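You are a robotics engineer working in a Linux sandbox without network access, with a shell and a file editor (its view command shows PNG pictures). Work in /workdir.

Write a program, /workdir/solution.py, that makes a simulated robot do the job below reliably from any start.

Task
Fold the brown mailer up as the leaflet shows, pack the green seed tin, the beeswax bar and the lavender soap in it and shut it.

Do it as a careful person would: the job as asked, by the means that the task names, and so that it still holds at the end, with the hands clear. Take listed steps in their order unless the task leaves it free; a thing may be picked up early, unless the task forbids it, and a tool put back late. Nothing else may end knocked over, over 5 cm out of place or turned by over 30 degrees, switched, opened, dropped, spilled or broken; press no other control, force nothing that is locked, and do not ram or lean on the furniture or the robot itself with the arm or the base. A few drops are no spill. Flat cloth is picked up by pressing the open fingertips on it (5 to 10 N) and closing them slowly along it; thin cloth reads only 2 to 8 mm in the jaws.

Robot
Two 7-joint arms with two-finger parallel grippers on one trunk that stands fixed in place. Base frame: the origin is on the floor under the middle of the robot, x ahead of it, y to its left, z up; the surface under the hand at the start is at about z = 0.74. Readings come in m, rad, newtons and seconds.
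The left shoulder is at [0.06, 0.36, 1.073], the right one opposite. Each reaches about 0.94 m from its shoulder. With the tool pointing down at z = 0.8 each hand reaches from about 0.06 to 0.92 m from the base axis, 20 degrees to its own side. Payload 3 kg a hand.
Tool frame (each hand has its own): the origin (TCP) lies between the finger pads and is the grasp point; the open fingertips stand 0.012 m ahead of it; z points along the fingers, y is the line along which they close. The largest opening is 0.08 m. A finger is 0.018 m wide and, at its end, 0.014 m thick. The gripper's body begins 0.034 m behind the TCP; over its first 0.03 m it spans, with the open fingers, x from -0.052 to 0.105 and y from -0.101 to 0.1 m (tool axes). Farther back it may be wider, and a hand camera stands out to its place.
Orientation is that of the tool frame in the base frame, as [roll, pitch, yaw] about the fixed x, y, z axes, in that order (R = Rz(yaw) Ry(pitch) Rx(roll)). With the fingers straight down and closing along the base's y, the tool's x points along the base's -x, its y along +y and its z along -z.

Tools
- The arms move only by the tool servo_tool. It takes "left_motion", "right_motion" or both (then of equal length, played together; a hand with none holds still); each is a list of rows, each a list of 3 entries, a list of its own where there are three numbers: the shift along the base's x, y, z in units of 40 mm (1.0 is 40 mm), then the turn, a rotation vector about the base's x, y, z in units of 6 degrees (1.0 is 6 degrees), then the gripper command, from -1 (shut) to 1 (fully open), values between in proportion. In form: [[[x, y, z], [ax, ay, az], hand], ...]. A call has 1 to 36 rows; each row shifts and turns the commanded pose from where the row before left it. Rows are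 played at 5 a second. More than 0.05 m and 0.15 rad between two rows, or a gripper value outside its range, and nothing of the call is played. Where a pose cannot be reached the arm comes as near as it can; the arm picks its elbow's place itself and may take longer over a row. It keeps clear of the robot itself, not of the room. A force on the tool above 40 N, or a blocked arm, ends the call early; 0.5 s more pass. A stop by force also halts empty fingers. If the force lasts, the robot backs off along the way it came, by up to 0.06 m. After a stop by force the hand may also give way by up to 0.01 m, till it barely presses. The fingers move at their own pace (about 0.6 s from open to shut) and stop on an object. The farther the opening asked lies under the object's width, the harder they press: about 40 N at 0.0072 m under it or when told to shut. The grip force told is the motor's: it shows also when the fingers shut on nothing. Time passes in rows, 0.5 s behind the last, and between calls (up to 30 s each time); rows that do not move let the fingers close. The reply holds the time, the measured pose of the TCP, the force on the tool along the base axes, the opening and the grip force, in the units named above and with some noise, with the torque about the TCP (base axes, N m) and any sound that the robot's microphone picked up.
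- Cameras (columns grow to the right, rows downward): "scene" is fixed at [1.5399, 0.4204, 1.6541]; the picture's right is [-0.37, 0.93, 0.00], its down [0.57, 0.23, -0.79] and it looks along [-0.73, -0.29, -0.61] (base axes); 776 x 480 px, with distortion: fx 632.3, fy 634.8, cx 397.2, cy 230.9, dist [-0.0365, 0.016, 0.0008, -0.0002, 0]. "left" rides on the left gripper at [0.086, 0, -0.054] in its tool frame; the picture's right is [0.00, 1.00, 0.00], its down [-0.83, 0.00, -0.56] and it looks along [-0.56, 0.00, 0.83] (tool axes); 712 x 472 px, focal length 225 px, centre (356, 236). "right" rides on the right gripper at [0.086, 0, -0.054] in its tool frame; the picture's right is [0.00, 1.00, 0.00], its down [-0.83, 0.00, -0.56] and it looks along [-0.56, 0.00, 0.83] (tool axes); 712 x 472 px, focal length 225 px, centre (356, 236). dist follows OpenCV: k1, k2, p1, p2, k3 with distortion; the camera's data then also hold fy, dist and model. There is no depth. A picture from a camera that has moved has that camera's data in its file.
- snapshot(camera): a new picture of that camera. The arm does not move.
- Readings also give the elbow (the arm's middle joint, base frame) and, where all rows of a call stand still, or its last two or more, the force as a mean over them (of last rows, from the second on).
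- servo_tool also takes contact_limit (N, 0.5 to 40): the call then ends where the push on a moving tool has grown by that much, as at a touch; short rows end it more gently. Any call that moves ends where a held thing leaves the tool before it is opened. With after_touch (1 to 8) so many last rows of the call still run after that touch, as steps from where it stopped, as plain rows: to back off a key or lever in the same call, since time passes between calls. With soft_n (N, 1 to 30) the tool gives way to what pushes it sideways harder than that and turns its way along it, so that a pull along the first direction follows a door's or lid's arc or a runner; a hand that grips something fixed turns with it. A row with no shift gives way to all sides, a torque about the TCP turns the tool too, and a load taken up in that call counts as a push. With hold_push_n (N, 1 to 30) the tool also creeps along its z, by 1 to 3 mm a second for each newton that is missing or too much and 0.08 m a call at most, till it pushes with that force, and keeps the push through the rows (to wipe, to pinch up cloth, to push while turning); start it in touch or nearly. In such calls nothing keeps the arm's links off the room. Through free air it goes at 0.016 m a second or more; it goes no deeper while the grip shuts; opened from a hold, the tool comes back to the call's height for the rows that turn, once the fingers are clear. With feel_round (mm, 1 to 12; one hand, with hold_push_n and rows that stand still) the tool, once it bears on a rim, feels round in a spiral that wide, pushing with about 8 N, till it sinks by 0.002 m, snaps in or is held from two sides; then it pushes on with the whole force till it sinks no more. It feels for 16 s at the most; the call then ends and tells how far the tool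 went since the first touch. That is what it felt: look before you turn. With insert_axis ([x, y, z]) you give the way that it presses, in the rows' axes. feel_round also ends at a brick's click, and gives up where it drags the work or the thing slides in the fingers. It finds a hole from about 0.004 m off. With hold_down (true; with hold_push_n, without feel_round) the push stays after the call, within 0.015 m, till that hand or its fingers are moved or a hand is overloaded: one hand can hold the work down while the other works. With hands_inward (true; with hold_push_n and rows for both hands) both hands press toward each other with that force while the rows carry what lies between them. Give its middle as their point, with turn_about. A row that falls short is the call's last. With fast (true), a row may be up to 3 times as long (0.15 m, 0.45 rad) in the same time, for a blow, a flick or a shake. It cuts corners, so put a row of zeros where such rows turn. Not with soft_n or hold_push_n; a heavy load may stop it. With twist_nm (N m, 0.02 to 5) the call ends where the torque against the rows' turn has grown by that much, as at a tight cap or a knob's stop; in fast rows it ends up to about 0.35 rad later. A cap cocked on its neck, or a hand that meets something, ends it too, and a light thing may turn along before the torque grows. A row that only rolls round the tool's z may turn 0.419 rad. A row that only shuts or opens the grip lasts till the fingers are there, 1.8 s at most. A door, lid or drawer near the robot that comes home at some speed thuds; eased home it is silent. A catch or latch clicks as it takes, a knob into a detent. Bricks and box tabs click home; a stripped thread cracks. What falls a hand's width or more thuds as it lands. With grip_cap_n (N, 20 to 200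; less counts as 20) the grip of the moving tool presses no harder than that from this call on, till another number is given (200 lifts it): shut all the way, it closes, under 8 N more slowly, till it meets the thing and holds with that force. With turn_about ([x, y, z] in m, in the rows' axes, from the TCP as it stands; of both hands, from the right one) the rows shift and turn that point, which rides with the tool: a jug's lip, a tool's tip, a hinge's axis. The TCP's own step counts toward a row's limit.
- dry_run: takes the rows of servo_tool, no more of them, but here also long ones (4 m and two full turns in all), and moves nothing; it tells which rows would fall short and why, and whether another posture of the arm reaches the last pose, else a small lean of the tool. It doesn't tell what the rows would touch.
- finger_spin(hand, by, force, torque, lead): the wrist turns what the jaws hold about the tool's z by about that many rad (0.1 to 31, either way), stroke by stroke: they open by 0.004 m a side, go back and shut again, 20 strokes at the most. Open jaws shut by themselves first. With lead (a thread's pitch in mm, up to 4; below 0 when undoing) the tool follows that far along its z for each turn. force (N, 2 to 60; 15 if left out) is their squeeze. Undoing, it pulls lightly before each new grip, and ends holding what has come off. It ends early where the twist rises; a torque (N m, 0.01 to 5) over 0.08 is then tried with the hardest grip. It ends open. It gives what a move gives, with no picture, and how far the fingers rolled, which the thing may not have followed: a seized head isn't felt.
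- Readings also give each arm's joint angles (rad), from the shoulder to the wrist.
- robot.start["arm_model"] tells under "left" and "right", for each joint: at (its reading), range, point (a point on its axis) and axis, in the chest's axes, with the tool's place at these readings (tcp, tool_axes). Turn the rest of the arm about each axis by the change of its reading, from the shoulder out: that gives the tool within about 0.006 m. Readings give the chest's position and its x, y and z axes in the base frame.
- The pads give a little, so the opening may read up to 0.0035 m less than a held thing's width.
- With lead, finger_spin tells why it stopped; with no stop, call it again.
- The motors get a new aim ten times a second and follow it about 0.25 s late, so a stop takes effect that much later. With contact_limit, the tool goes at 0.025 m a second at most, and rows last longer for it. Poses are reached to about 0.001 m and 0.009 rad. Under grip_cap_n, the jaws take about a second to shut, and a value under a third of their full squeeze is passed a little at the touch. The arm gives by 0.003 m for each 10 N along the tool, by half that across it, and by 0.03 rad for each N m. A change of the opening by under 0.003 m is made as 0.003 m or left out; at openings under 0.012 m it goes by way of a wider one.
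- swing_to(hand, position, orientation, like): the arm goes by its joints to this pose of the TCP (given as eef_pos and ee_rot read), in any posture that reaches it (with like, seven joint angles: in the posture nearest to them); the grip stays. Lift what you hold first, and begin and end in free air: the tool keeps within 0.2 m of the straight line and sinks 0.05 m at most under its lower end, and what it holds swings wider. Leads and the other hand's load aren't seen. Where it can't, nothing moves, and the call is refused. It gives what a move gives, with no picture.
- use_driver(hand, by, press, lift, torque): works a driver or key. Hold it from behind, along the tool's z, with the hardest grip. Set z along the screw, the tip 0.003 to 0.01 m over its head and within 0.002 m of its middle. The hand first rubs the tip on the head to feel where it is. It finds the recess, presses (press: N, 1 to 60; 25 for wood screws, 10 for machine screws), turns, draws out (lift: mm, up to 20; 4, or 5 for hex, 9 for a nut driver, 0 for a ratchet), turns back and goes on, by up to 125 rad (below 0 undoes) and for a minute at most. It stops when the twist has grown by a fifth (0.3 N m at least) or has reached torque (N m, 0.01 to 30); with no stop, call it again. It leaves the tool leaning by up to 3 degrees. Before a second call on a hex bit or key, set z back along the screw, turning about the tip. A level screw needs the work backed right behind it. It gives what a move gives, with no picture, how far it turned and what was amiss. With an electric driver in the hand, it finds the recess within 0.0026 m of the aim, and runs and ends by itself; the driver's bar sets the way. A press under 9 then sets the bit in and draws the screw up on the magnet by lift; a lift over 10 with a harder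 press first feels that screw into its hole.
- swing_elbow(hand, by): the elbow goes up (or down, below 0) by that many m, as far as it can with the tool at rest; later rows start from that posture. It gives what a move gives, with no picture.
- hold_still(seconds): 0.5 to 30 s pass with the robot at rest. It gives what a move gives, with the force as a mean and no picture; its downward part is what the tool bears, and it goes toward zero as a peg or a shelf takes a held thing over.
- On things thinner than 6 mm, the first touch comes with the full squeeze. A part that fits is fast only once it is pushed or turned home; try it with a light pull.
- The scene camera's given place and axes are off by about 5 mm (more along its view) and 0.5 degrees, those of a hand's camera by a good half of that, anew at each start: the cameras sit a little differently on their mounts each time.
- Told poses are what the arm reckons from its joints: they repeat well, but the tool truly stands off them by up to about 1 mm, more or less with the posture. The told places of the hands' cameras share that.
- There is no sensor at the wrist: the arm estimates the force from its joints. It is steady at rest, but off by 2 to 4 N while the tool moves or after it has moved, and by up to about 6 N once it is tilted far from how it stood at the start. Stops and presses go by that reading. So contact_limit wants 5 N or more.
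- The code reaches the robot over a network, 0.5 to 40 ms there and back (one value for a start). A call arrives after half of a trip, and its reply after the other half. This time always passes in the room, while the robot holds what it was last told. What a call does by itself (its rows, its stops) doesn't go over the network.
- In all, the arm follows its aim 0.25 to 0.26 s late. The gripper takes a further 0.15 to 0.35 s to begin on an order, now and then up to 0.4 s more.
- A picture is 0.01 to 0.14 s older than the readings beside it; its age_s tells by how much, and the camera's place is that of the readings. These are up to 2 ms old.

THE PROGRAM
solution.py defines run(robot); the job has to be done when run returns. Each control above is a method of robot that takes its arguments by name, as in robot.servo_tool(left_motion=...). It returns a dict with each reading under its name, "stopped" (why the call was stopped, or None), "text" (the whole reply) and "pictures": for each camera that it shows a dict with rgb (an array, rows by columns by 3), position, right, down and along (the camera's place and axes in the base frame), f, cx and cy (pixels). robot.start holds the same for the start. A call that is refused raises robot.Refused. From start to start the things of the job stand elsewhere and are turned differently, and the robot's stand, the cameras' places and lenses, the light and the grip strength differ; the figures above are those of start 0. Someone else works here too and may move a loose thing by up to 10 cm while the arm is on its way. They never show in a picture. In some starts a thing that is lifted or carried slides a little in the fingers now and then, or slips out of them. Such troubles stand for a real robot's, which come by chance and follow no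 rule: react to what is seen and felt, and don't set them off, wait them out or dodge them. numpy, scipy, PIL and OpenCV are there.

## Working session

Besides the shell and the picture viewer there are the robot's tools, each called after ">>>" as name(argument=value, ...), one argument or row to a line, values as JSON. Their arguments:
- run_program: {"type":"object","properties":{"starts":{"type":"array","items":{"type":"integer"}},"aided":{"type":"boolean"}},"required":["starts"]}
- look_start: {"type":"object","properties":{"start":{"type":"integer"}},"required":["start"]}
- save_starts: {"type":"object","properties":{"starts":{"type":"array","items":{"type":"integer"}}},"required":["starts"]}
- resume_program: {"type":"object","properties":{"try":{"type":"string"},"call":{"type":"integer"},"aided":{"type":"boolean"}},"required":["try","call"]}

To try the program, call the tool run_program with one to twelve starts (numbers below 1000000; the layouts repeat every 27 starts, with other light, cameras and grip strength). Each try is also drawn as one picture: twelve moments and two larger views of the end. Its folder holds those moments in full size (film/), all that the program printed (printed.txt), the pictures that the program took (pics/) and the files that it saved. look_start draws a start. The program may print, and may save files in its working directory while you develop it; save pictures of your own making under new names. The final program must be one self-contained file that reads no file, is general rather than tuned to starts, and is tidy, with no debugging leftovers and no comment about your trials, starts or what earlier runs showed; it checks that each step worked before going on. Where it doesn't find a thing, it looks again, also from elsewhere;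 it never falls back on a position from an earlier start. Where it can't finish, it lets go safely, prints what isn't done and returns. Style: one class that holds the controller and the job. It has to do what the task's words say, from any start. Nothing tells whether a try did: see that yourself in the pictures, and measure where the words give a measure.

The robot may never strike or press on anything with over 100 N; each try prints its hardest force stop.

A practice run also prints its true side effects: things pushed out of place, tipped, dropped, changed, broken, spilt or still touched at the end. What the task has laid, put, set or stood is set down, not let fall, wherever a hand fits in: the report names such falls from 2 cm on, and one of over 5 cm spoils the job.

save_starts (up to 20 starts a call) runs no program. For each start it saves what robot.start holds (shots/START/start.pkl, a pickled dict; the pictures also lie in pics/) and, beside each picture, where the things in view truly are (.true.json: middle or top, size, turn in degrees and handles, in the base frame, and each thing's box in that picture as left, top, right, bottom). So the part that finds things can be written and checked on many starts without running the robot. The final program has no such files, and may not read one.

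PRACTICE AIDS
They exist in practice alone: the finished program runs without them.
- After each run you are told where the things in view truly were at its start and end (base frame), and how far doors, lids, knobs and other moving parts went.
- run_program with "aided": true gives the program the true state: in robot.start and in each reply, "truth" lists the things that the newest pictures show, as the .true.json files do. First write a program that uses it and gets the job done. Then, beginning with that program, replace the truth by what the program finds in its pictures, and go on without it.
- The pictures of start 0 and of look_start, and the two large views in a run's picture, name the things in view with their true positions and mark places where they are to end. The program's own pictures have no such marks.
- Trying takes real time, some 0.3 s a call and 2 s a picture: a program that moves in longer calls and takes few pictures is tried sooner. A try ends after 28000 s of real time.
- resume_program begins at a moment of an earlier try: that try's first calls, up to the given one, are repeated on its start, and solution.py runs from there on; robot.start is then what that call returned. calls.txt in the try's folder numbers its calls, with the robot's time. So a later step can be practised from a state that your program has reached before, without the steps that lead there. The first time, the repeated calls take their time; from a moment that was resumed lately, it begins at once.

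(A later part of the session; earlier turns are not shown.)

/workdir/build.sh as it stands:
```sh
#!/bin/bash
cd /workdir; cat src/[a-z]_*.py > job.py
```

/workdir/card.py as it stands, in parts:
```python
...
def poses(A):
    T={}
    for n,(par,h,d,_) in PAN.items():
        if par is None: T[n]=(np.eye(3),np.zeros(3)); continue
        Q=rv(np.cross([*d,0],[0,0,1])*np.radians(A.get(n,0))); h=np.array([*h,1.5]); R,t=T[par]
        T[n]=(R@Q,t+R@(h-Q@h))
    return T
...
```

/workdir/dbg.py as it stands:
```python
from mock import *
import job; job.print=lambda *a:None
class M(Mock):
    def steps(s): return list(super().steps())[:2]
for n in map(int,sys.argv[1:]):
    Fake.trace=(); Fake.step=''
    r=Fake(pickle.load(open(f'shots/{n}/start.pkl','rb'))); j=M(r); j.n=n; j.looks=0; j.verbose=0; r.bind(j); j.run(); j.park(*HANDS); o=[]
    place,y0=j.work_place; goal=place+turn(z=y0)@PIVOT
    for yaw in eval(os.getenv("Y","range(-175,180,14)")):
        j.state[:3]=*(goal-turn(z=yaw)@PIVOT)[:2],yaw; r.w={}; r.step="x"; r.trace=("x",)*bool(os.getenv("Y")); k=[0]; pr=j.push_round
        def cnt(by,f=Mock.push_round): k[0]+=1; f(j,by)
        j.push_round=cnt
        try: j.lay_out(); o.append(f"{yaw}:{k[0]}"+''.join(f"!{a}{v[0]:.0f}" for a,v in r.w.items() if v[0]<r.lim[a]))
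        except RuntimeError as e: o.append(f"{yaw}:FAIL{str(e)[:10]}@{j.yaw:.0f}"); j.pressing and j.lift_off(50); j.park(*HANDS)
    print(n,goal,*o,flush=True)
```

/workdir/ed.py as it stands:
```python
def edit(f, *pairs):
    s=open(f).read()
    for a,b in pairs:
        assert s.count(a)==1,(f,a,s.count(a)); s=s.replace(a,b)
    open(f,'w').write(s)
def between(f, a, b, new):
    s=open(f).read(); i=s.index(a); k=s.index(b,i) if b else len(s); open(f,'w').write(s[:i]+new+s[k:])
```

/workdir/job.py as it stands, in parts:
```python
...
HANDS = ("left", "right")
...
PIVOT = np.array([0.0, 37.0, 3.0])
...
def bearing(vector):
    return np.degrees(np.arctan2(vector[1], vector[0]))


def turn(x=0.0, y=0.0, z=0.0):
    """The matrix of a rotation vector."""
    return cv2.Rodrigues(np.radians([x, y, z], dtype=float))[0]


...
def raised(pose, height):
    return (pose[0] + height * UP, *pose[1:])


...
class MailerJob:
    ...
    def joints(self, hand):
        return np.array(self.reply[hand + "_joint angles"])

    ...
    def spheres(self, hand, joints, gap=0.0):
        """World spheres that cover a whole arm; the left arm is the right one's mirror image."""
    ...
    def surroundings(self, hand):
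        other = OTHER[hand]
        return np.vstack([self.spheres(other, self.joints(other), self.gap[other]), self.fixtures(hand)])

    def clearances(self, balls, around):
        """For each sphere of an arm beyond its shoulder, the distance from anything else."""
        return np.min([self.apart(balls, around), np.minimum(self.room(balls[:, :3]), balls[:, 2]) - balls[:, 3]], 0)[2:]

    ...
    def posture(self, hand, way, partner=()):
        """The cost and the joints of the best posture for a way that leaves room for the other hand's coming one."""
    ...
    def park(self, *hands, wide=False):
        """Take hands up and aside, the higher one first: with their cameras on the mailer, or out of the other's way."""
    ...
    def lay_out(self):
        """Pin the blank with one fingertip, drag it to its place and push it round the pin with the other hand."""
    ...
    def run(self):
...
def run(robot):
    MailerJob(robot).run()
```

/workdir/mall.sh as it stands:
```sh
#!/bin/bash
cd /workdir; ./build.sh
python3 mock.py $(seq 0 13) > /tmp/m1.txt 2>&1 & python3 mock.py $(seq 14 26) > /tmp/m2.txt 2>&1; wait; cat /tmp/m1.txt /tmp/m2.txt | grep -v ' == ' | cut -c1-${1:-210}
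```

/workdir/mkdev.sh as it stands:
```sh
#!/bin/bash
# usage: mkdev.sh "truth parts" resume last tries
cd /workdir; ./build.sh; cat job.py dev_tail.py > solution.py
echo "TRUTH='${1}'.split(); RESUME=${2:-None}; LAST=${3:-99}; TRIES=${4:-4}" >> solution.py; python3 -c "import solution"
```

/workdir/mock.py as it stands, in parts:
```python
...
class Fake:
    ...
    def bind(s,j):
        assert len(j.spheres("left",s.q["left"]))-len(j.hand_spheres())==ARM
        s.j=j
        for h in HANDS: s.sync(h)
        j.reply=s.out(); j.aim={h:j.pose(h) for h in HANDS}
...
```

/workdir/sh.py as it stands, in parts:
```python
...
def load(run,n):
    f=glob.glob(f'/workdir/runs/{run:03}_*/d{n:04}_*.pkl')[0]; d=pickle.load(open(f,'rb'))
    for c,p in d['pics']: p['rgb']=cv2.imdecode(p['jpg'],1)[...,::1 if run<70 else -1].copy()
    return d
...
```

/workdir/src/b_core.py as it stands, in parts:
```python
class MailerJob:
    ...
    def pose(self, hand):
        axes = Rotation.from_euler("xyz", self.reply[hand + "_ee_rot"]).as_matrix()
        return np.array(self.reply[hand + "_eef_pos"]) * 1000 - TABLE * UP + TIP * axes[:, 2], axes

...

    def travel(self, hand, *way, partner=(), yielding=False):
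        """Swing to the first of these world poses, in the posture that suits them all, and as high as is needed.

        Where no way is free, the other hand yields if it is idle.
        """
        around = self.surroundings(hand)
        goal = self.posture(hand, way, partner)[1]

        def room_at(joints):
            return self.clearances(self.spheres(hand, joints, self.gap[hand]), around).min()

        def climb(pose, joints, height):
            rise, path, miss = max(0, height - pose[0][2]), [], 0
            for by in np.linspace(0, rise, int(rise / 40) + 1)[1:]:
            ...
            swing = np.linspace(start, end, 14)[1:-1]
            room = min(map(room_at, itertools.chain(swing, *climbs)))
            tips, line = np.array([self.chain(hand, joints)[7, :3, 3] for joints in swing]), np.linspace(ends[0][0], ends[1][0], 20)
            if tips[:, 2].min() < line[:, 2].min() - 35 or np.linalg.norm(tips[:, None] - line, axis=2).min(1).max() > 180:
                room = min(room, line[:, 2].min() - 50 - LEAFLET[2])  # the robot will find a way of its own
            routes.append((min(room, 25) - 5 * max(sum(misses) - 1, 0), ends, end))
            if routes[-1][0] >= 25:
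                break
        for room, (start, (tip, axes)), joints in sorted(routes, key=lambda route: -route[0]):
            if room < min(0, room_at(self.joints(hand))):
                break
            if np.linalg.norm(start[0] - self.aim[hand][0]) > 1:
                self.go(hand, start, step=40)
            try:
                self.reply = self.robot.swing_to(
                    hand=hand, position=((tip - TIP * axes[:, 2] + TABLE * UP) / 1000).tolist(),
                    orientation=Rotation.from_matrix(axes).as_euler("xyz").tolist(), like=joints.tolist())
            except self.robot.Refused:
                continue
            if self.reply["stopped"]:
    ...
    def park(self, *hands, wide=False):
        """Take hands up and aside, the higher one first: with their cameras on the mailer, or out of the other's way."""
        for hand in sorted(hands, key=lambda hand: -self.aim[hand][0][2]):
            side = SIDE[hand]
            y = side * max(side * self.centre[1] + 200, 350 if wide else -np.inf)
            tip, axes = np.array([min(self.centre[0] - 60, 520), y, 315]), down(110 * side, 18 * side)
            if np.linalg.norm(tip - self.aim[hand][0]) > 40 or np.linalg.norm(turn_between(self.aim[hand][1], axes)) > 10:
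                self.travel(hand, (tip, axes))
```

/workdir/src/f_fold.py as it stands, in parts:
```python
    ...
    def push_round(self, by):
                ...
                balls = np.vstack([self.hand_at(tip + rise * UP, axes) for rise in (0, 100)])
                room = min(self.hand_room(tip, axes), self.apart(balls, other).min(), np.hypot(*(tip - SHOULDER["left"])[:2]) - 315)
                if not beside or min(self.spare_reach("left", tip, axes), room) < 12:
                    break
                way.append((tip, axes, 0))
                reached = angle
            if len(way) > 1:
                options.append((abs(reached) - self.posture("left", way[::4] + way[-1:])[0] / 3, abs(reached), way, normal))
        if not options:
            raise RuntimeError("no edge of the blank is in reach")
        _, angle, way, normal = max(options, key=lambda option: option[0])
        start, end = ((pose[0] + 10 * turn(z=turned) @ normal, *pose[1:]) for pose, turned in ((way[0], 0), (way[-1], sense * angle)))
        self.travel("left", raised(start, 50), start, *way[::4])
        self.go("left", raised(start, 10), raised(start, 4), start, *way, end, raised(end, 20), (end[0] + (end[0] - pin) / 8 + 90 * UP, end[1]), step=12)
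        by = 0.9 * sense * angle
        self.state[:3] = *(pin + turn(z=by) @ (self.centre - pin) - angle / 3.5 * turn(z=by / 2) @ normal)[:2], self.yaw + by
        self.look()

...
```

```bash
cd /workdir && cat > dbg2.py <<'E'
from mock import *
import job; job.print=lambda *a:None
nm=['upper']*4+['elbow']*3+['fore']*3+['bar']*4+['bulge']+['w6']*2+['body']*14+['finger']*6+['cam']*2+['box']*3+['wrist']*4
class M(Mock):
    def steps(s): return list(super().steps())[:2]
    def travel(s,hand,*way,**k):
        try: super().travel(hand,*way,**k)
        except RuntimeError:
            ar=s.surroundings(hand); c,q=s.posture(hand,way); print(hand,s.aim[hand][0],'->',way[0][0],bearing(way[0][1][:,0]),c,s.joints(hand)*100,q*100)
            for t in np.linspace(0,1,8):
                b=s.spheres(hand,s.joints(hand)+t*(q-s.joints(hand))); cl=s.clearances(b,ar); i=cl.argmin()+2; k=(np.linalg.norm(ar[:,:3]-b[i,:3],axis=1)-ar[:,3]).argmin(); print(round(cl.min()),nm[i],nm[k] if k<len(nm) else k, b[33])
            raise
n=int(sys.argv[1]); Fake.trace=('making',); Fake.step=''
r=Fake(pickle.load(open(f'shots/{n}/start.pkl','rb'))); j=M(r); j.n=n; j.looks=0; j.verbose=0; r.bind(j); j.run(); j.park(*HANDS)
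place,y0=j.work_place; goal=place+turn(z=y0)@PIVOT; yaw=float(sys.argv[2]); j.state[:3]=*(goal-turn(z=yaw)@PIVOT)[:2],yaw; j.lay_out()
E
python3 dbg2.py 10 0 2>&1 | grep -v '^  File\|^    [a-z~^]* *[~^]\|Traceback' | tail -32 | cut -c1-170; echo; python3 dbg2.py 15 35 2>&1 | grep -v '^  \|Traceback' | tail -12 | cut -c1-170
```

```text
    l [854.  13.   9.] cam 6 lean 42 [  30.  137.   26.   85. -125.   52. -177.] pick:973<clear_table:1007
    l [854.  13.  21.] cam 6 lean 42 [  29.  133.   27.   89. -125.   53. -177.] pick:974<clear_table:1007
    l [355.  34.  19.] cam 6 lean 42 [  69.   41.   28.  251. -183.   75.  -38.] clear_table:1017
    l [355.  34.   7.] cam 6 lean 42 [  69.   45.   27.  250. -185.   76.  -35.] set_down:994<clear_table:1018
    l [355.  34.   7.] cam 6 lean 42 [  69.   45.   27.  250. -185.   76.  -35.] set_down:995<clear_table:1018
    l [355.  34.  67.] cam 6 lean 42 [  67.   25.   29.  258. -171.   70.  -50.] set_down:996<clear_table:1018
    l [355.  34. 150.] cam 6 lean 42 [  66.   -3.   31.  266. -143.   63.  -80.] travel:493<pick:967<clear_table:1007
    l [900. 134.  79.] cam -42 lean 42 [ 42. 119. -30. 101. 123.  52. 184.] travel:495<pick:967<clear_table:1007
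    l [900. 134.  79.] cam -42 lean 42 [ 42. 119. -30. 101. 123.  52. 184.] travel:504<pick:967<clear_table:1007
    l [900. 134.  33.] cam -42 lean 42 [ 40. 131. -28.  91. 125.  50. 182.] pick:970<clear_table:1007
    l [900. 134.   9.] cam -42 lean 42 [ 39. 138. -28.  83. 124.  49. 183.] pick:971<clear_table:1007
    l [900. 134.   9.] cam -42 lean 42 [ 39. 138. -28.  83. 124.  49. 183.] pick:973<clear_table:1007
    l [900. 134.  21.] cam -42 lean 42 [ 40. 134. -28.  87. 125.  49. 182.] pick:974<clear_table:1007
    l [402.  68.  45.] cam 138 lean 42 [ 75.  62.  -4. 194.   1. 132.  -3.] clear_table:1017
    l [268.   2.  19.] cam 138 lean 42 [ 90.  60.   8. 209.  13. 118.  15.] clear_table:1017
    l [268.   2.   7.] cam 138 lean 42 [ 90.  63.   8. 208.  13. 116.  15.] set_down:994<clear_table:1018
    l [268.   2.   7.] cam 138 lean 42 [ 90.  63.   8. 208.  13. 116.  15.] set_down:995<clear_table:1018
    l [268.   2.  67.] cam 138 lean 42 [ 89.  49.   8. 211.  13. 126.  16.] set_down:996<clear_table:1018
right [ 485. -350.  315.] -> [485.  -9. 315.] -110.94189604702693 19.08897456246724 [  -8.  -35.   -2.  246.   35.  109. -149.] [-87. 105. 178. 216. -94. 114.   6.]
49 finger wrist [ 495. -365.  348.   13.]
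-11 finger wrist [ 498. -329.  271.   13.]
-55 body wrist [ 488. -284.  204.   13.]
-50 body wrist [ 472. -228.  157.   13.]
-33 body wrist [ 458. -161.  141.   13.]
-44 body w6 [454. -92. 166.  13.]
-24 body w6 [466. -39. 236.  13.]
47 cam wrist [495. -24. 348.  13.]
    r=Fake(pickle.load(open(f'shots/{n}/start.pkl','rb'))); j=M(r); j.n=n; j.looks=0; j.verbose=0; r.bind(j); j.run(); j.park(*HANDS)
    self.travel(hand, (tip, axes))
    try: super().travel(hand,*way,**k)
    raise RuntimeError(f"no free way for the {hand} hand")
RuntimeError: no free way for the right hand

left [520. 325. 315.] -> [368. 256.  51.] 119.99999999999999 27.209960029445575 [  -3.  -24.   -0.  236.   36.  106. -144.] [-141.   93.  135.  280. -153.   90.   24.]
162 finger wrist [510. 333. 350.  13.]
145 body bulge [481. 365. 247.  13.]
119 bulge bulge [437. 387. 163.  13.]
62 finger 188 [391. 390.  99.  13.]
21 finger 190 [353. 371.  57.  13.]
2 finger 192 [333. 335.  39.  13.]
10 finger 193 [335. 290.  48.  13.]
47 finger 196 [358. 250.  87.  13.]
RuntimeError: no free way for the left hand
```

```bash
cd /workdir && python3 - <<'E'
from ed import *
edit('src/b_core.py',
('''    def travel(self, hand, *way, partner=(), yielding=False):
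        """Swing to the first of these world poses, in the posture that suits them all, and as high as is needed.

        Where no way is free, the other hand yields if it is idle.
        """
        around''','''    def routes(self, hand, way, partner=()):
        """Free swings to the first of these world poses, in the posture that suits them all: both ends, and the joints."""
        around'''),
('''        for room, (start, (tip, axes)), joints in sorted(routes, key=lambda route: -route[0]):
            if room < min(0, room_at(self.joints(hand))):
                break
''','''        least = min(0, room_at(self.joints(hand)))
        return [route for room, *route in sorted(routes, key=lambda route: -route[0]) if room >= least]

    def travel(self, hand, *way, partner=(), yielding=False):
        """Swing to the first of these world poses. Where no way is free, the other hand yields if it is idle."""
        for (start, (tip, axes)), joints in self.routes(hand, way, partner):
'''),
('''        """Take hands up and aside, the higher one first: with their cameras on the mailer, or out of the other's way."""
        for hand in sorted(hands, key=lambda hand: -self.aim[hand][0][2]):''',
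'''        """Take hands up and aside: with their cameras on the mailer, or out of the other's way."""
        for hand in sorted(hands, key=lambda hand: (self.aim[hand][0][2] > 300, -self.aim[hand][0][2])):'''))
edit('src/f_fold.py',
('''        if not options:
            raise RuntimeError("no edge of the blank is in reach")
        _, angle, way, normal = max(options, key=lambda option: option[0])
        start, end = ((pose[0] + 10 * turn(z=turned) @ normal, *pose[1:]) for pose, turned in ((way[0], 0), (way[-1], sense * angle)))
        self.travel("left", raised(start, 50), start, *way[::4])
''','''        for _, angle, way, normal in sorted(options, key=lambda option: -option[0]):
            start, end = ((pose[0] + 10 * turn(z=turned) @ normal, *pose[1:]) for pose, turned in ((way[0], 0), (way[-1], sense * angle)))
            if self.routes("left", [raised(start, 50), start, *way[::4]]):
                break
        else:
            raise RuntimeError("no edge of the blank is in reach")
        self.travel("left", raised(start, 50), start, *way[::4])
'''))
E
./build.sh; (timeout 500 python3 dbg.py 10 25 > /tmp/a.txt 2>&1 & timeout 500 python3 dbg.py 15 11 > /tmp/b.txt 2>&1; wait); cat /tmp/a.txt /tmp/b.txt; ./mall.sh
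```

```text
10 [560. 216.   3.] -175:5 -161:4 -147:4 -133:3 -119:3 -105:3 -91:3 -77:2!joint4 -63:2 -49:2 -35:2 -21:1 -7:1 7:1 21:1 35:2 49:3 63:2 77:2 91:3 105:3 119:5 133:4 147:4 161:5 175:6
25 [560. 257.   3.] -175:5 -161:4 -147:4 -133:5 -119:3!joint4 -105:3!joint3 -91:3!miss-5 -77:3 -63:2 -49:2 -35:3 -21:1 -7:1 7:1 21:1 35:2 49:3 63:3 77:3 91:4 105:4 119:4 133:4 147:4 161:6 175:6
15 [560. 162.   3.] -175:4 -161:4 -147:4 -133:3 -119:3 -105:3 -91:2 -77:2 -63:2 -49:2 -35:2 -21:1 -7:1 7:1 21:1 35:2 49:2 63:2 77:2 91:2 105:2 119:3 133:3 147:3!arms-0 161:4 175:4
11 [560. 181.   3.] -175:4 -161:4 -147:4 -133:3 -119:3 -105:3 -91:2 -77:2 -63:2 -49:2 -35:2 -21:1 -7:1 7:1 21:1 35:2 49:2 63:2 77:2 91:2 105:3 119:3 133:4 147:4 161:4 175:5
 2 folding a wing         [613.  75. -90.] c22 1s joint=4[l6 travel:493<park:523<fold_wing:1562]
 5 packing the beeswax ba [613.  68. -90.] c15 1s joint=0[r7 travel:495<pick:967<put_in:1065<pack:1055]
11 laying the blank out   [571. 137.   0.] c25 3s arms=0[Lbox-Rbulge travel:495<push_round:1298<lay_out:1258]
21 folding a wing         [613.  -0. -90.] c31 2s joint=0[r5 fold_wing:1555]
25 shutting the lid       [524. 137.  -0.] c38 2s room=-2[shut:1610]
26 laying the blank out   [556.  91.   0.] c27 3s joint=0[l7 travel:493<park:523<lay_out:1249]
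```

```bash
cd /workdir && cp -r src bak/src_071 && ./mkdev.sh "" None 99 4 && ls runs | tail -8; df -h /workdir | tail -1; du -sh runs
```

```text
068_start14
069_start14
070_start11
070_start12
070_start24
070_start25
070_start4
070_start6
/dev/vda        252G  2.6G   79G   4% /
1008M	runs
```

>>> run_program(
  starts=[14,4,25,24,6,11],
  aided=true,
)

```text
start 14: the program ran to its end; ended at 1237 s after 692 calls; force stops 4, the hardest at 53 N; side effects: none; picture: runs/071_start14/film.png
truly, at the start (base frame, m): brown mailer middle [0.621, -0.043, 0.742], turned 172.0 degrees; green seed tin middle [0.871, 0.072, 0.748], turned 52.0 degrees; brown mailer inside top [0.621, -0.047, 0.743], turned 172.0 degrees; beeswax bar middle [0.893, -0.077, 0.748], turned 81.0 degrees; lavender soap middle [0.347, -0.061, 0.749], turned -107.0 degrees; mailer leaflet middle [0.632, -0.403, 0.873], turned 174.0 degrees; brown mailer front wall middle [0.633, 0.037, 0.742], turned to 0.0 degrees (shut 90.0, open 0.0); brown mailer right front ear middle [0.522, 0.052, 0.742], turned to -0.0 degrees (shut 90.0, open 0.0); brown mailer tuck flap middle [0.587, -0.275, 0.742], turned to -0.0 degrees (shut 90.0, open 0.0); brown mailer right lid wing middle [0.496, -0.186, 0.742], turned to 0.0 degrees (shut 90.0, open 0.0); brown mailer left front ear middle [0.744, 0.019, 0.742], turned to -0.0 degrees (shut 90.0, open 0.0); brown mailer lid middle [0.598, -0.201, 0.742], turned to 0.0 degrees (shut 90.0, open 0.0); brown mailer right back ear middle [0.499, -0.105, 0.741], turned to 0.0 degrees (shut 90.0, open 0.0); brown mailer back wall middle [0.61, -0.123, 0.741], turned to 0.0 degrees (shut 90.0, open 0.0); brown mailer left lid wing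 middle [0.7, -0.216, 0.742], turned to 0.0 degrees (shut 90.0, open 0.0); brown mailer right outer wall middle [0.5, -0.025, 0.742], turned to -0.0 degrees (shut 90.0, open 0.0)
truly, at the end (base frame, m): brown mailer middle [0.566, 0.033, 0.741], turned 0.0 degrees; green seed tin middle [0.612, 0.03, 0.751], turned 91.0 degrees; brown mailer inside top [0.566, 0.037, 0.743], turned 0.0 degrees; beeswax bar middle [0.563, 0.032, 0.751], turned -89.0 degrees; lavender soap middle [0.514, 0.032, 0.752], turned 90.0 degrees; brown mailer tuck flap middle [0.566, -0.008, 0.872], turned to 50.6 degrees (shut 90.0, open 0.0); brown mailer lid middle [0.566, 0.051, 0.837], turned to 41.6 degrees (shut 90.0, open 0.0); brown mailer left lid wing middle [0.484, 0.035, 0.823], turned to 91.0 degrees (shut 90.0, open 0.0); brown mailer left wall top middle [0.475, 0.033, 0.8], turned to 76.1 degrees (shut 90.0, open 0.0); brown mailer back wall middle [0.565, 0.084, 0.771], turned to 90.4 degrees (shut 90.0, open 0.0); brown mailer front wall middle [0.566, -0.019, 0.77], turned to 89.4 degrees (shut 90.0, open 0.0); brown mailer right lid wing middle [0.647, 0.035, 0.823], turned to 90.7 degrees (shut 90.0, open 0.0); mailer leaflet middle [0.632, -0.403, 0.873], turned 174.0 degrees; brown mailer left inner wall middle [0.479, 0.033, 0.773], turned to 103.0 degrees (shut 90.0, open 0.0); brown mailer left outer wall middle [0.472, 0.033, 0.771], turned to 89.7 degrees (shut 90.0, open 0.0); brown mailer right wall top middle [0.656, 0.033, 0.8], turned to 78.0 degrees (shut 90.0, open 0.0)
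truly, parts that move: brown mailer front wall turns from 90 (shut) to 0 (open) degrees: 0 at the start, 0 to 140.7 on the way, 89.4 at the end; brown mailer right front ear turns from 90 (shut) to 0 (open) degrees: -0 at the start, -8.9 to 158.2 on the way, 89.5 at the end; brown mailer tuck flap turns from 90 (shut) to 0 (open) degrees: -0 at the start, -0.7 to 87.8 on the way, 50.6 at the end; brown mailer right lid wing turns from 90 (shut) to 0 (open) degrees: 0 at the start, -0.8 to 153.3 on the way, 90.7 at the end; brown mailer left front ear turns from 90 (shut) to 0 (open) degrees: -0 at the start, -8.9 to 159.4 on the way, 89.5 at the end; brown mailer lid turns from 90 (shut) to 0 (open) degrees: 0 at the start, -60.8 to 71.6 on the way, 41.6 at the end; brown mailer right back ear turns from 90 (shut) to 0 (open) degrees: 0 at the start, -53.2 to 164.5 on the way, 89.4 at the end; brown mailer back wall turns from 90 (shut) to 0 (open) degrees: 0 at the start, 0 to 154.6 on the way, 90.4 at the end
standing both walls up: stopped in row 21 (right hand): the force on the tool passed its limit at 53 N (the readings are from after the stop); the commanded pose is now the measured one
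shutting the lid: the right hand fell short
getting clear: the right hand fell short
getting clear: the right hand fell short
getting clear: the right hand fell short
shutting the lid: the right hand fell short
getting clear: the right hand fell short
getting clear: the right hand fell short
getting clear: the right hand fell short
shutting the lid: the right hand fell short
getting clear: the right hand fell short
getting clear: the right hand fell short
getting clear: the right hand fell short
shutting the lid: the right hand fell short
Not done: shutting the lid

start 4: the program ran to its end; ended at 260 s after 213 calls; force stops 0; side effects: none; picture: runs/071_start4/film.png
truly, at the start (base frame, m): brown mailer middle [0.632, 0.202, 0.741], turned -95.0 degrees; green seed tin middle [0.825, 0.456, 0.748], turned -132.0 degrees; brown mailer inside top [0.636, 0.201, 0.743], turned -95.0 degrees; beeswax bar middle [0.713, 0.502, 0.748], turned 57.0 degrees; lavender soap middle [0.784, -0.059, 0.749], turned -104.0 degrees; brown mailer right inner wall middle [0.617, 0.016, 0.741], turned to -0.0 degrees (shut 90.0, open 0.0); brown mailer right front ear middle [0.544, 0.096, 0.741], turned to -0.0 degrees (shut 90.0, open 0.0); brown mailer right wall top middle [0.619, 0.047, 0.741], turned to -0.0 degrees (shut 90.0, open 0.0); brown mailer right outer wall middle [0.622, 0.079, 0.741], turned to -0.0 degrees (shut 90.0, open 0.0); brown mailer left front ear middle [0.562, 0.32, 0.741], turned to -0.0 degrees (shut 90.0, open 0.0); brass wing nut middle [0.628, 0.585, 0.764], turned -90.0 degrees; brown mailer left inner wall middle [0.647, 0.387, 0.741], turned to -0.0 degrees (shut 90.0, open 0.0); oak stave middle [0.612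, 0.667, 0.8], turned -180.0 degrees; brown mailer left wall top middle [0.644, 0.356, 0.741], turned to -0.0 degrees (shut 90.0, open 0.0); brown mailer left outer wall middle [0.642, 0.324, 0.741], turned to -0.0 degrees (shut 90.0, open 0.0); brass wing nut middle [0.68, 0.585, 0.764], turned -90.0 degrees
truly, at the end (base frame, m): brown mailer middle [0.632, 0.202, 0.741], turned -95.0 degrees; green seed tin middle [0.825, 0.456, 0.748], turned -132.0 degrees; brown mailer inside top [0.636, 0.201, 0.743], turned -95.0 degrees; beeswax bar middle [0.711, 0.504, 0.748], turned 60.0 degrees; lavender soap middle [0.576, -0.167, 0.749], turned -104.0 degrees; brown mailer left front ear middle [0.562, 0.32, 0.741], turned to -0.0 degrees (shut 90.0, open 0.0); brown mailer right inner wall middle [0.617, 0.016, 0.741], turned to -0.0 degrees (shut 90.0, open 0.0); brown mailer right front ear middle [0.544, 0.096, 0.741], turned to -0.0 degrees (shut 90.0, open 0.0); brown mailer right wall top middle [0.619, 0.047, 0.741], turned to -0.0 degrees (shut 90.0, open 0.0); brown mailer left inner wall middle [0.647, 0.387, 0.741], turned to -0.0 degrees (shut 90.0, open 0.0); brown mailer right outer wall middle [0.622, 0.079, 0.741], turned to -0.0 degrees (shut 90.0, open 0.0); brown mailer left wall top middle [0.644, 0.356, 0.741], turned to -0.0 degrees (shut 90.0, open 0.0); brown mailer left outer wall middle [0.642, 0.324, 0.741], turned to -0.0 degrees (shut 90.0, open 0.0); brass wing nut middle [0.628, 0.585, 0.764], turned -90.0 degrees; brown mailer right back ear middle [0.701, 0.083, 0.741], turned to 0.0 degrees (shut 90.0, open 0.0); brown mailer front wall middle [0.552, 0.208, 0.741], turned to 0.0 degrees (shut 90.0, open 0.0)
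truly, parts that move: brown mailer right inner wall turns from 90 (shut) to 0 (open) degrees: -0 at the start, -0 to -0 on the way, -0 at the end; brown mailer right front ear turns from 90 (shut) to 0 (open) degrees: -0 at the start, -0 to -0 on the way, -0 at the end; brown mailer right wall top turns from 90 (shut) to 0 (open) degrees: -0 at the start, -0 to -0 on the way, -0 at the end; brown mailer right outer wall turns from 90 (shut) to 0 (open) degrees: -0 at the start, -0 to -0 on the way, -0 at the end; brown mailer left front ear turns from 90 (shut) to 0 (open) degrees: -0 at the start, -0 to -0 on the way, -0 at the end; brown mailer left inner wall turns from 90 (shut) to 0 (open) degrees: -0 at the start, -0 to -0 on the way, -0 at the end; brown mailer left wall top turns from 90 (shut) to 0 (open) degrees: -0 at the start, -0 to -0 on the way, -0 at the end; brown mailer left outer wall turns from 90 (shut) to 0 (open) degrees: -0 at the start, -0 to -0 on the way, -0 at the end
making room: could not take hold of the beeswax bar
making room: could not take hold of the beeswax bar
making room: could not take hold of the beeswax bar
making room: could not take hold of the beeswax bar
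Not done: making room, laying the blank out, raising the front wall, creasing the back wall, standing both walls up, folding the ears in, folding the ears in, locking a side wall, locking a side wall, folding a wing, folding a wing, folding the tuck flap, packing the lavender soap, packing the green seed tin, packing the beeswax bar, shutting the lid

start 25: the program crashed; ended at 197 s after 119 calls; force stops 1, the hardest at 48 N; side effects: none; picture: runs/071_start25/film.png
truly, at the start (base frame, m): brown mailer middle [0.589, 0.232, 0.741], turned 22.0 degrees; green seed tin middle [0.917, 0.14, 0.748], turned -47.0 degrees; brown mailer inside top [0.588, 0.236, 0.743], turned 22.0 degrees; beeswax bar middle [0.875, 0.278, 0.748], turned -87.0 degrees; lavender soap middle [0.344, 0.261, 0.749], turned -139.0 degrees; mailer leaflet middle [0.602, -0.114, 0.873], turned -177.0 degrees; brown mailer left lid wing middle [0.434, 0.342, 0.741], turned to 0.0 degrees (shut 90.0, open 0.0); brown mailer front wall middle [0.619, 0.158, 0.741], turned to 0.0 degrees (shut 90.0, open 0.0); brown mailer left front ear middle [0.514, 0.117, 0.741], turned to -0.0 degrees (shut 90.0, open 0.0); brown mailer left back ear middle [0.456, 0.264, 0.741], turned to 0.0 degrees (shut 90.0, open 0.0); brown mailer lid middle [0.53, 0.38, 0.741], turned to -0.0 degrees (shut 90.0, open 0.0); brown mailer tuck flap middle [0.502, 0.45, 0.741], turned to -0.0 degrees (shut 90.0, open 0.0); brown mailer right front ear middle [0.723, 0.2, 0.741], turned to -0.0 degrees (shut 90.0, open 0.0); brown mailer back wall middle [0.559, 0.307, 0.741], turned to -0.0 degrees (shut 90.0, open 0.0); brown mailer left outer wall middle [0.475, 0.187, 0.741], turned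 to -0.0 degrees (shut 90.0, open 0.0); brown mailer left wall top middle [0.445, 0.175, 0.741], turned to -0.0 degrees (shut 90.0, open 0.0)
truly, at the end (base frame, m): brown mailer middle [0.508, -0.03, 0.742], turned 15.0 degrees; green seed tin middle [0.26, -0.074, 0.748], turned -42.0 degrees; brown mailer inside top [0.507, -0.026, 0.743], turned 15.0 degrees; beeswax bar middle [0.274, 0.051, 0.748], turned -85.0 degrees; lavender soap middle [0.305, 0.146, 0.749], turned -139.0 degrees; brown mailer right lid wing middle [0.567, 0.151, 0.742], turned to 0.0 degrees (shut 90.0, open 0.0); brown mailer tuck flap middle [0.449, 0.197, 0.742], turned to 0.0 degrees (shut 90.0, open 0.0); brown mailer lid middle [0.468, 0.124, 0.742], turned to 0.0 degrees (shut 90.0, open 0.0); brown mailer right back ear middle [0.597, 0.075, 0.742], turned to 0.0 degrees (shut 90.0, open 0.0); brown mailer back wall middle [0.488, 0.048, 0.742], turned to -0.0 degrees (shut 90.0, open 0.0); brown mailer left lid wing middle [0.368, 0.098, 0.742], turned to 0.0 degrees (shut 90.0, open 0.0); brown mailer right outer wall middle [0.627, 0.001, 0.742], turned to -0.0 degrees (shut 90.0, open 0.0); brown mailer right wall top middle [0.658, 0.009, 0.742], turned to 0.0 degrees (shut 90.0, open 0.0); brown mailer right inner wall middle [0.689, 0.017, 0.742], turned to 0.0 degrees (shut 90.0, open 0.0); brown mailer left back ear middle [0.38, 0.018, 0.742], turned to 0.0 degrees (shut 90.0, open 0.0); mailer leaflet middle [0.613, -0.213, 0.873], turned -165.0 degrees
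truly, parts that move: brown mailer left lid wing turns from 90 (shut) to 0 (open) degrees: 0 at the start, 0 to 0 on the way, 0 at the end; brown mailer front wall turns from 90 (shut) to 0 (open) degrees: 0 at the start, 0 to 0 on the way, 0 at the end; brown mailer left front ear turns from 90 (shut) to 0 (open) degrees: -0 at the start, -0 to -0 on the way, -0 at the end; brown mailer left back ear turns from 90 (shut) to 0 (open) degrees: 0 at the start, 0 to 0 on the way, 0 at the end; brown mailer lid turns from 90 (shut) to 0 (open) degrees: -0 at the start, -0 to -0 on the way, 0 at the end; brown mailer tuck flap turns from 90 (shut) to 0 (open) degrees: -0 at the start, -0 to -0 on the way, 0 at the end; brown mailer right front ear turns from 90 (shut) to 0 (open) degrees: -0 at the start, -0 to -0 on the way, 0 at the end; brown mailer back wall turns from 90 (shut) to 0 (open) degrees: -0 at the start, -0 to -0 on the way, -0 at the end
 "solution.py", line 873, in look
    self.track(self.snap("scene", *HANDS), creases)
    ~~~~~~~~~~^^^^^^^^^^^^^^^^^^^^^^^^^^^^^^^^^^^^^
  File "solution.py", line 1801, in track
    try: super().track(views, creases)
         ~~~~~~~~~~~~~^^^^^^^^^^^^^^^^
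  File "solution.py", line 868, in track
    raise RuntimeError("the mailer is not to be made out")
RuntimeError: the mailer is not to be made out

During handling of the above exception, another exception occurred:

Traceback (most recent call last):
  File "solution.py", line 1834, in run
    try: j.run()
         ~~~~~^^
  File "solution.py", line 1710, in run
    if not self.attempt(*step):
           ~~~~~~~~~~~~^^^^^^^
  File "solution.py", line 1825, in attempt
    try: ok = super().attempt(name, logged, done)
              ~~~~~~~~~~~~~~~^^^^^^^^^^^^^^^^^^^^
  File "solution.py", line 1699, in attempt
    self.recover()
    ~~~~~~~~~~~~^^
  File "solution.py", line 1684, in recover
    self.look(*CREASES)
    ~~~~~~~~~^^^^^^^^^^
  File "solution.py", line 873, in look
    self.track(self.snap("scene", *HANDS), creases)
    ~~~~~~~~~~^^^^^^^^^^^^^^^^^^^^^^^^^^^^^^^^^^^^^
  File "solution.py", line 1801, in track
    try: super().track(views, creases)
         ~~~~~~~~~~~~~^^^^^^^^^^^^^^^^
  File "solution.py", line 860, in track
    scores[angle] = self.agreement(views, 2)[0] - PR * min(abs(angle - was), 40)
                    ~~~~~~~~~~~~~~^^^^^^^^^^
  File "solution.py", line 827, in agreement
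    score += np.nansum(self.contrast(view, pixels, normals * np.hypot(scale * size, 1)) - BASE, 1)
                       ~~~~~~~~~~~~~^^^^^^^^^^^^^^^^^^^^^^^^^^^^^^^^^^^^^^^^^^^^^^^^^^^
  File "solution.py", line 770, in contrast
    change = (self.sample(view, pixels + step) - self.sample(view, pixels - step)) ** 2 @ np.float32([CW, CW, 1])
              ~~~~~~~~~~~^^^^^^^^^^^^^^^^^^^^^
  File "solution.py", line 578, in sample
    return cv2.remap(view["tone"], pixels.astype(np.float32), None, cv2.INTER_LINEAR, borderValue=(np.nan,) * 3)
           ~~~~~~~~~^^^^^^^^^^^^^^^^^^^^^^^^^^^^^^^^^^^^^^^^^^^^^^^^^^^^^^^^^^^^^^^^^^^^^^^^^^^^^^^^^^^^^^^^^^^^
cv2.error: OpenCV(4.12.0) /io/opencv/modules/imgproc/src/imgwarp.cpp:1703: error: (-215:Assertion failed) !_map1.empty() in function 'remap'

start 24: the program ran to its end; ended at 991 s after 568 calls; force stops 0; side effects: none; picture: runs/071_start24/film.png
truly, at the start (base frame, m): brown mailer middle [0.573, -0.05, 0.741], turned 29.0 degrees; green seed tin middle [0.815, 0.108, 0.748], turned -62.0 degrees; brown mailer inside top [0.571, -0.047, 0.743], turned 29.0 degrees; beeswax bar middle [0.866, -0.021, 0.748], turned 130.0 degrees; lavender soap middle [0.274, 0.087, 0.749], turned 59.0 degrees; mailer leaflet middle [0.569, -0.328, 0.873], turned -169.0 degrees; brown mailer left front ear middle [0.512, -0.173, 0.741], turned to -0.0 degrees (shut 90.0, open 0.0); brown mailer left outer wall middle [0.465, -0.109, 0.741], turned to -0.0 degrees (shut 90.0, open 0.0); brown mailer left wall top middle [0.437, -0.124, 0.741], turned to -0.0 degrees (shut 90.0, open 0.0); brown mailer right lid wing middle [0.587, 0.14, 0.741], turned to 0.0 degrees (shut 90.0, open 0.0); brown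 mailer left inner wall middle [0.409, -0.14, 0.741], turned to -0.0 degrees (shut 90.0, open 0.0); brown mailer front wall middle [0.611, -0.12, 0.741], turned to 0.0 degrees (shut 90.0, open 0.0); brown mailer tuck flap middle [0.46, 0.156, 0.741], turned to -0.0 degrees (shut 90.0, open 0.0); brown mailer right back ear middle [0.633, 0.073, 0.741], turned to 0.0 degrees (shut 90.0, open 0.0); brown mailer lid middle [0.496, 0.09, 0.741], turned to -0.0 degrees (shut 90.0, open 0.0); brown mailer left back ear middle [0.436, -0.035, 0.741], turned to 0.0 degrees (shut 90.0, open 0.0)
truly, at the end (base frame, m): brown mailer middle [0.562, 0.107, 0.741], turned -1.0 degrees; brown mailer left wall top middle [0.472, 0.108, 0.8], turned to 87.9 degrees (shut 90.0, open 0.0); mailer leaflet middle [0.569, -0.328, 0.873], turned -169.0 degrees; brown mailer back wall middle [0.562, 0.158, 0.771], turned to 90.5 degrees (shut 90.0, open 0.0); brown mailer lid middle [0.562, 0.108, 0.798], turned to 91.5 degrees (shut 90.0, open 0.0); brown mailer front wall middle [0.561, 0.055, 0.77], turned to 89.3 degrees (shut 90.0, open 0.0); brown mailer tuck flap middle [0.561, 0.059, 0.77], turned to 88.0 degrees (shut 90.0, open 0.0); brown mailer left inner wall middle [0.475, 0.108, 0.772], turned to 91.4 degrees (shut 90.0, open 0.0); brown mailer left outer wall middle [0.468, 0.108, 0.771], turned to 89.5 degrees (shut 90.0, open 0.0); brown mailer right wall top middle [0.652, 0.106, 0.8], turned to 88.7 degrees (shut 90.0, open 0.0); brown mailer right lid wing middle [0.643, 0.108, 0.777], turned to 92.9 degrees (shut 90.0, open 0.0); brown mailer right inner wall middle [0.648, 0.106, 0.771], turned to 90.5 degrees (shut 90.0, open 0.0); brown mailer right outer wall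 middle [0.655, 0.106, 0.771], turned to 89.5 degrees (shut 90.0, open 0.0)
truly, parts that move: brown mailer left front ear turns from 90 (shut) to 0 (open) degrees: -0 at the start, -7.1 to 161 on the way, 89.4 at the end; brown mailer left outer wall turns from 90 (shut) to 0 (open) degrees: -0 at the start, -0 to 91.3 on the way, 89.5 at the end; brown mailer left wall top turns from 90 (shut) to 0 (open) degrees: -0 at the start, -0 to 92.7 on the way, 87.9 at the end; brown mailer right lid wing turns from 90 (shut) to 0 (open) degrees: 0 at the start, -0.7 to 156 on the way, 92.9 at the end; brown mailer left inner wall turns from 90 (shut) to 0 (open) degrees: -0 at the start, -0 to 109.1 on the way, 91.4 at the end; brown mailer front wall turns from 90 (shut) to 0 (open) degrees: 0 at the start, 0 to 139.9 on the way, 89.3 at the end; brown mailer tuck flap turns from 90 (shut) to 0 (open) degrees: -0 at the start, -0.7 to 116.1 on the way, 88 at the end; brown mailer right back ear turns from 90 (shut) to 0 (open) degrees: 0 at the start, -41.5 to 160.6 on the way, 89.4 at the end
The mailer is folded, packed and shut.

start 6: the program ran to its end; ended at 1154 s after 611 calls; force stops 3, the hardest at 54 N; side effects: none; picture: runs/071_start6/film.png
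truly, at the start (base frame, m): brown mailer middle [0.602, 0.033, 0.741], turned -178.0 degrees; green seed tin middle [0.805, -0.104, 0.748], turned -56.0 degrees; brown mailer inside top [0.602, 0.029, 0.743], turned -178.0 degrees; beeswax bar middle [0.908, 0.118, 0.748], turned -7.0 degrees; lavender soap middle [0.316, 0.066, 0.749], turned -48.0 degrees; brown mailer right lid wing middle [0.505, -0.13, 0.741], turned to 0.0 degrees (shut 90.0, open 0.0); brown mailer right front ear middle [0.487, 0.108, 0.741], turned to -0.0 degrees (shut 90.0, open 0.0); mailer leaflet middle [0.665, -0.342, 0.873], turned -178.0 degrees; brown mailer tuck flap middle [0.611, -0.201, 0.741], turned to -0.0 degrees (shut 90.0, open 0.0); brown mailer lid middle [0.608, -0.126, 0.741], turned to -0.0 degrees (shut 90.0, open 0.0); brown mailer front wall middle [0.599, 0.113, 0.741], turned to 0.0 degrees (shut 90.0, open 0.0); brown mailer right back ear middle [0.493, -0.05, 0.741], turned to 0.0 degrees (shut 90.0, open 0.0); brown mailer right outer wall middle [0.48, 0.029, 0.741], turned to -0.0 degrees (shut 90.0, open 0.0); brown mailer right wall top middle [0.448, 0.028, 0.741], turned to -0.0 degrees (shut 90.0, open 0.0); brown mailer right inner wall middle [0.416, 0.027, 0.741], turned to -0.0 degrees (shut 90.0, open 0.0); brown mailer back wall middle [0.605, -0.048, 0.741], turned to -0.0 degrees (shut 90.0, open 0.0)
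truly, at the end (base frame, m): brown mailer middle [0.618, 0.096, 0.741], turned -89.0 degrees; green seed tin middle [0.368, -0.129, 0.748], turned -115.0 degrees; brown mailer inside top [0.622, 0.096, 0.743], turned -89.0 degrees; beeswax bar middle [0.283, 0.038, 0.748], turned -7.0 degrees; lavender soap middle [0.289, 0.129, 0.749], turned -108.0 degrees; brown mailer right lid wing middle [0.679, 0.014, 0.853], turned to 89.7 degrees (shut 90.0, open 0.0); brown mailer left lid wing middle [0.696, 0.2, 0.842], turned to -0.6 degrees (shut 90.0, open 0.0); brown mailer left wall top middle [0.618, 0.186, 0.8], turned to 86.6 degrees (shut 90.0, open 0.0); brown mailer right wall top middle [0.619, 0.006, 0.799], turned to 91.0 degrees (shut 90.0, open 0.0); brown mailer left outer wall middle [0.618, 0.19, 0.771], turned to 89.5 degrees (shut 90.0, open 0.0); brown mailer right outer wall middle [0.619, 0.002, 0.771], turned to 89.5 degrees (shut 90.0, open 0.0); brown mailer left inner wall middle [0.618, 0.182, 0.772], turned to 92.7 degrees (shut 90.0, open 0.0); brown mailer right inner wall middle [0.619, 0.01, 0.771], turned to 88.3 degrees (shut 90.0, open 0.0); brown mailer tuck flap middle [0.735, 0.097, 0.907], turned to 0.0 degrees (shut 90.0, open 0.0); brown mailer lid middle [0.696, 0.097, 0.842], turned to -30.2 degrees (shut 90.0, open 0.0); brown mailer front wall middle [0.567, 0.096, 0.77], turned to 89.5 degrees (shut 90.0, open 0.0)
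truly, parts that move: brown mailer right lid wing turns from 90 (shut) to 0 (open) degrees: 0 at the start, -2.3 to 150.6 on the way, 89.7 at the end; brown mailer right front ear turns from 90 (shut) to 0 (open) degrees: -0 at the start, -11.1 to 160.3 on the way, 89.4 at the end; brown mailer tuck flap turns from 90 (shut) to 0 (open) degrees: -0 at the start, -0 to -0 on the way, 0 at the end; brown mailer lid turns from 90 (shut) to 0 (open) degrees: -0 at the start, -58.5 to 1 on the way, -30.2 at the end; brown mailer front wall turns from 90 (shut) to 0 (open) degrees: 0 at the start, -0.1 to 141.8 on the way, 89.5 at the end; brown mailer right back ear turns from 90 (shut) to 0 (open) degrees: 0 at the start, -63.6 to 154 on the way, 89.4 at the end; brown mailer right outer wall turns from 90 (shut) to 0 (open) degrees: -0 at the start, -0 to 90.5 on the way, 89.5 at the end; brown mailer right wall top turns from 90 (shut) to 0 (open) degrees: -0 at the start, -0 to 99.2 on the way, 91 at the end
making room: the left hand fell short
standing both walls up: stopped in row 21 (right hand): the force on the tool passed its limit at 54 N (the readings are from after the stop); the commanded pose is now the measured one
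Not done: folding a wing, folding a wing, folding the tuck flap, packing the lavender soap, packing the green seed tin, packing the beeswax bar, shutting the lid

start 11: the program ran to its end; ended at 198 s after 150 calls; force stops 0; side effects: none; picture: runs/071_start11/film.png
truly, at the start (base frame, m): brown mailer middle [0.576, 0.144, 0.741], turned 179.0 degrees; green seed tin middle [0.823, -0.004, 0.748], turned -89.0 degrees; brown mailer inside top [0.576, 0.14, 0.743], turned 179.0 degrees; beeswax bar middle [0.896, 0.141, 0.748], turned 151.0 degrees; lavender soap middle [0.303, 0.074, 0.749], turned 75.0 degrees; mailer leaflet middle [0.539, -0.228, 0.873], turned 173.0 degrees; brown mailer tuck flap middle [0.572, -0.09, 0.741], turned to -0.0 degrees (shut 90.0, open 0.0); brown mailer left lid wing middle [0.676, -0.017, 0.741], turned to 0.0 degrees (shut 90.0, open 0.0); brown mailer lid middle [0.573, -0.015, 0.741], turned to -0.0 degrees (shut 90.0, open 0.0); brown mailer left back ear middle [0.687, 0.063, 0.741], turned to 0.0 degrees (shut 90.0, open 0.0); brown mailer right lid wing middle [0.47, -0.014, 0.741], turned to 0.0 degrees (shut 90.0, open 0.0); brown mailer back wall middle [0.575, 0.063, 0.741], turned to -0.0 degrees (shut 90.0, open 0.0); brown mailer right front ear middle [0.465, 0.225, 0.741], turned to -0.0 degrees (shut 90.0, open 0.0); brown mailer front wall middle [0.577, 0.224, 0.741], turned to 0.0 degrees (shut 90.0, open 0.0); brown mailer right back ear middle [0.462, 0.067, 0.741], turned to 0.0 degrees (shut 90.0, open 0.0); brown mailer left outer wall middle [0.698, 0.142, 0.741], turned to -0.0 degrees (shut 90.0, open 0.0)
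truly, at the end (base frame, m): brown mailer middle [0.562, 0.22, 0.742], turned 178.0 degrees; green seed tin middle [0.261, -0.002, 0.748], turned -89.0 degrees; brown mailer inside top [0.562, 0.216, 0.743], turned 178.0 degrees; beeswax bar middle [0.247, -0.091, 0.748], turned -178.0 degrees; lavender soap middle [0.303, 0.074, 0.749], turned 75.0 degrees; brown mailer tuck flap middle [0.554, -0.015, 0.741], turned to -0.0 degrees (shut 90.0, open 0.0); brown mailer right lid wing middle [0.453, 0.064, 0.742], turned to 0.0 degrees (shut 90.0, open 0.0); brown mailer lid middle [0.556, 0.06, 0.741], turned to 0.0 degrees (shut 90.0, open 0.0); mailer leaflet middle [0.539, -0.228, 0.873], turned 173.0 degrees; brown mailer right front ear middle [0.452, 0.303, 0.742], turned to 0.0 degrees (shut 90.0, open 0.0); brown mailer back wall middle [0.559, 0.139, 0.741], turned to -0.0 degrees (shut 90.0, open 0.0); brown mailer front wall middle [0.564, 0.3, 0.742], turned to 0.0 degrees (shut 90.0, open 0.0); brown mailer right back ear middle [0.447, 0.144, 0.742], turned to 0.0 degrees (shut 90.0, open 0.0); brown mailer left lid wing middle [0.659, 0.057, 0.742], turned to 0.0 degrees (shut 90.0, open 0.0); brown mailer left back ear middle [0.671, 0.137, 0.742], turned to 0.0 degrees (shut 90.0, open 0.0); brown mailer right outer wall middle [0.439, 0.224, 0.742], turned to 0.0 degrees (shut 90.0, open 0.0)
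truly, parts that move: brown mailer tuck flap turns from 90 (shut) to 0 (open) degrees: -0 at the start, -0 to -0 on the way, -0 at the end; brown mailer left lid wing turns from 90 (shut) to 0 (open) degrees: 0 at the start, 0 to 0 on the way, 0 at the end; brown mailer lid turns from 90 (shut) to 0 (open) degrees: -0 at the start, -0 to -0 on the way, 0 at the end; brown mailer left back ear turns from 90 (shut) to 0 (open) degrees: 0 at the start, 0 to 0 on the way, 0 at the end; brown mailer right lid wing turns from 90 (shut) to 0 (open) degrees: 0 at the start, 0 to 0 on the way, 0 at the end; brown mailer back wall turns from 90 (shut) to 0 (open) degrees: -0 at the start, -0 to -0 on the way, -0 at the end; brown mailer right front ear turns from 90 (shut) to 0 (open) degrees: -0 at the start, -0 to -0 on the way, 0 at the end; brown mailer front wall turns from 90 (shut) to 0 (open) degrees: 0 at the start, 0 to 0 on the way, 0 at the end
laying the blank out: no edge of the blank is in reach
laying the blank out: no edge of the blank is in reach
laying the blank out: no edge of the blank is in reach
laying the blank out: no edge of the blank is in reach
Not done: laying the blank out, raising the front wall, creasing the back wall, standing both walls up, folding the ears in, folding the ears in, locking a side wall, locking a side wall, folding a wing, folding a wing, folding the tuck flap, packing the lavender soap, packing the green seed tin, packing the beeswax bar, shutting the lid
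```

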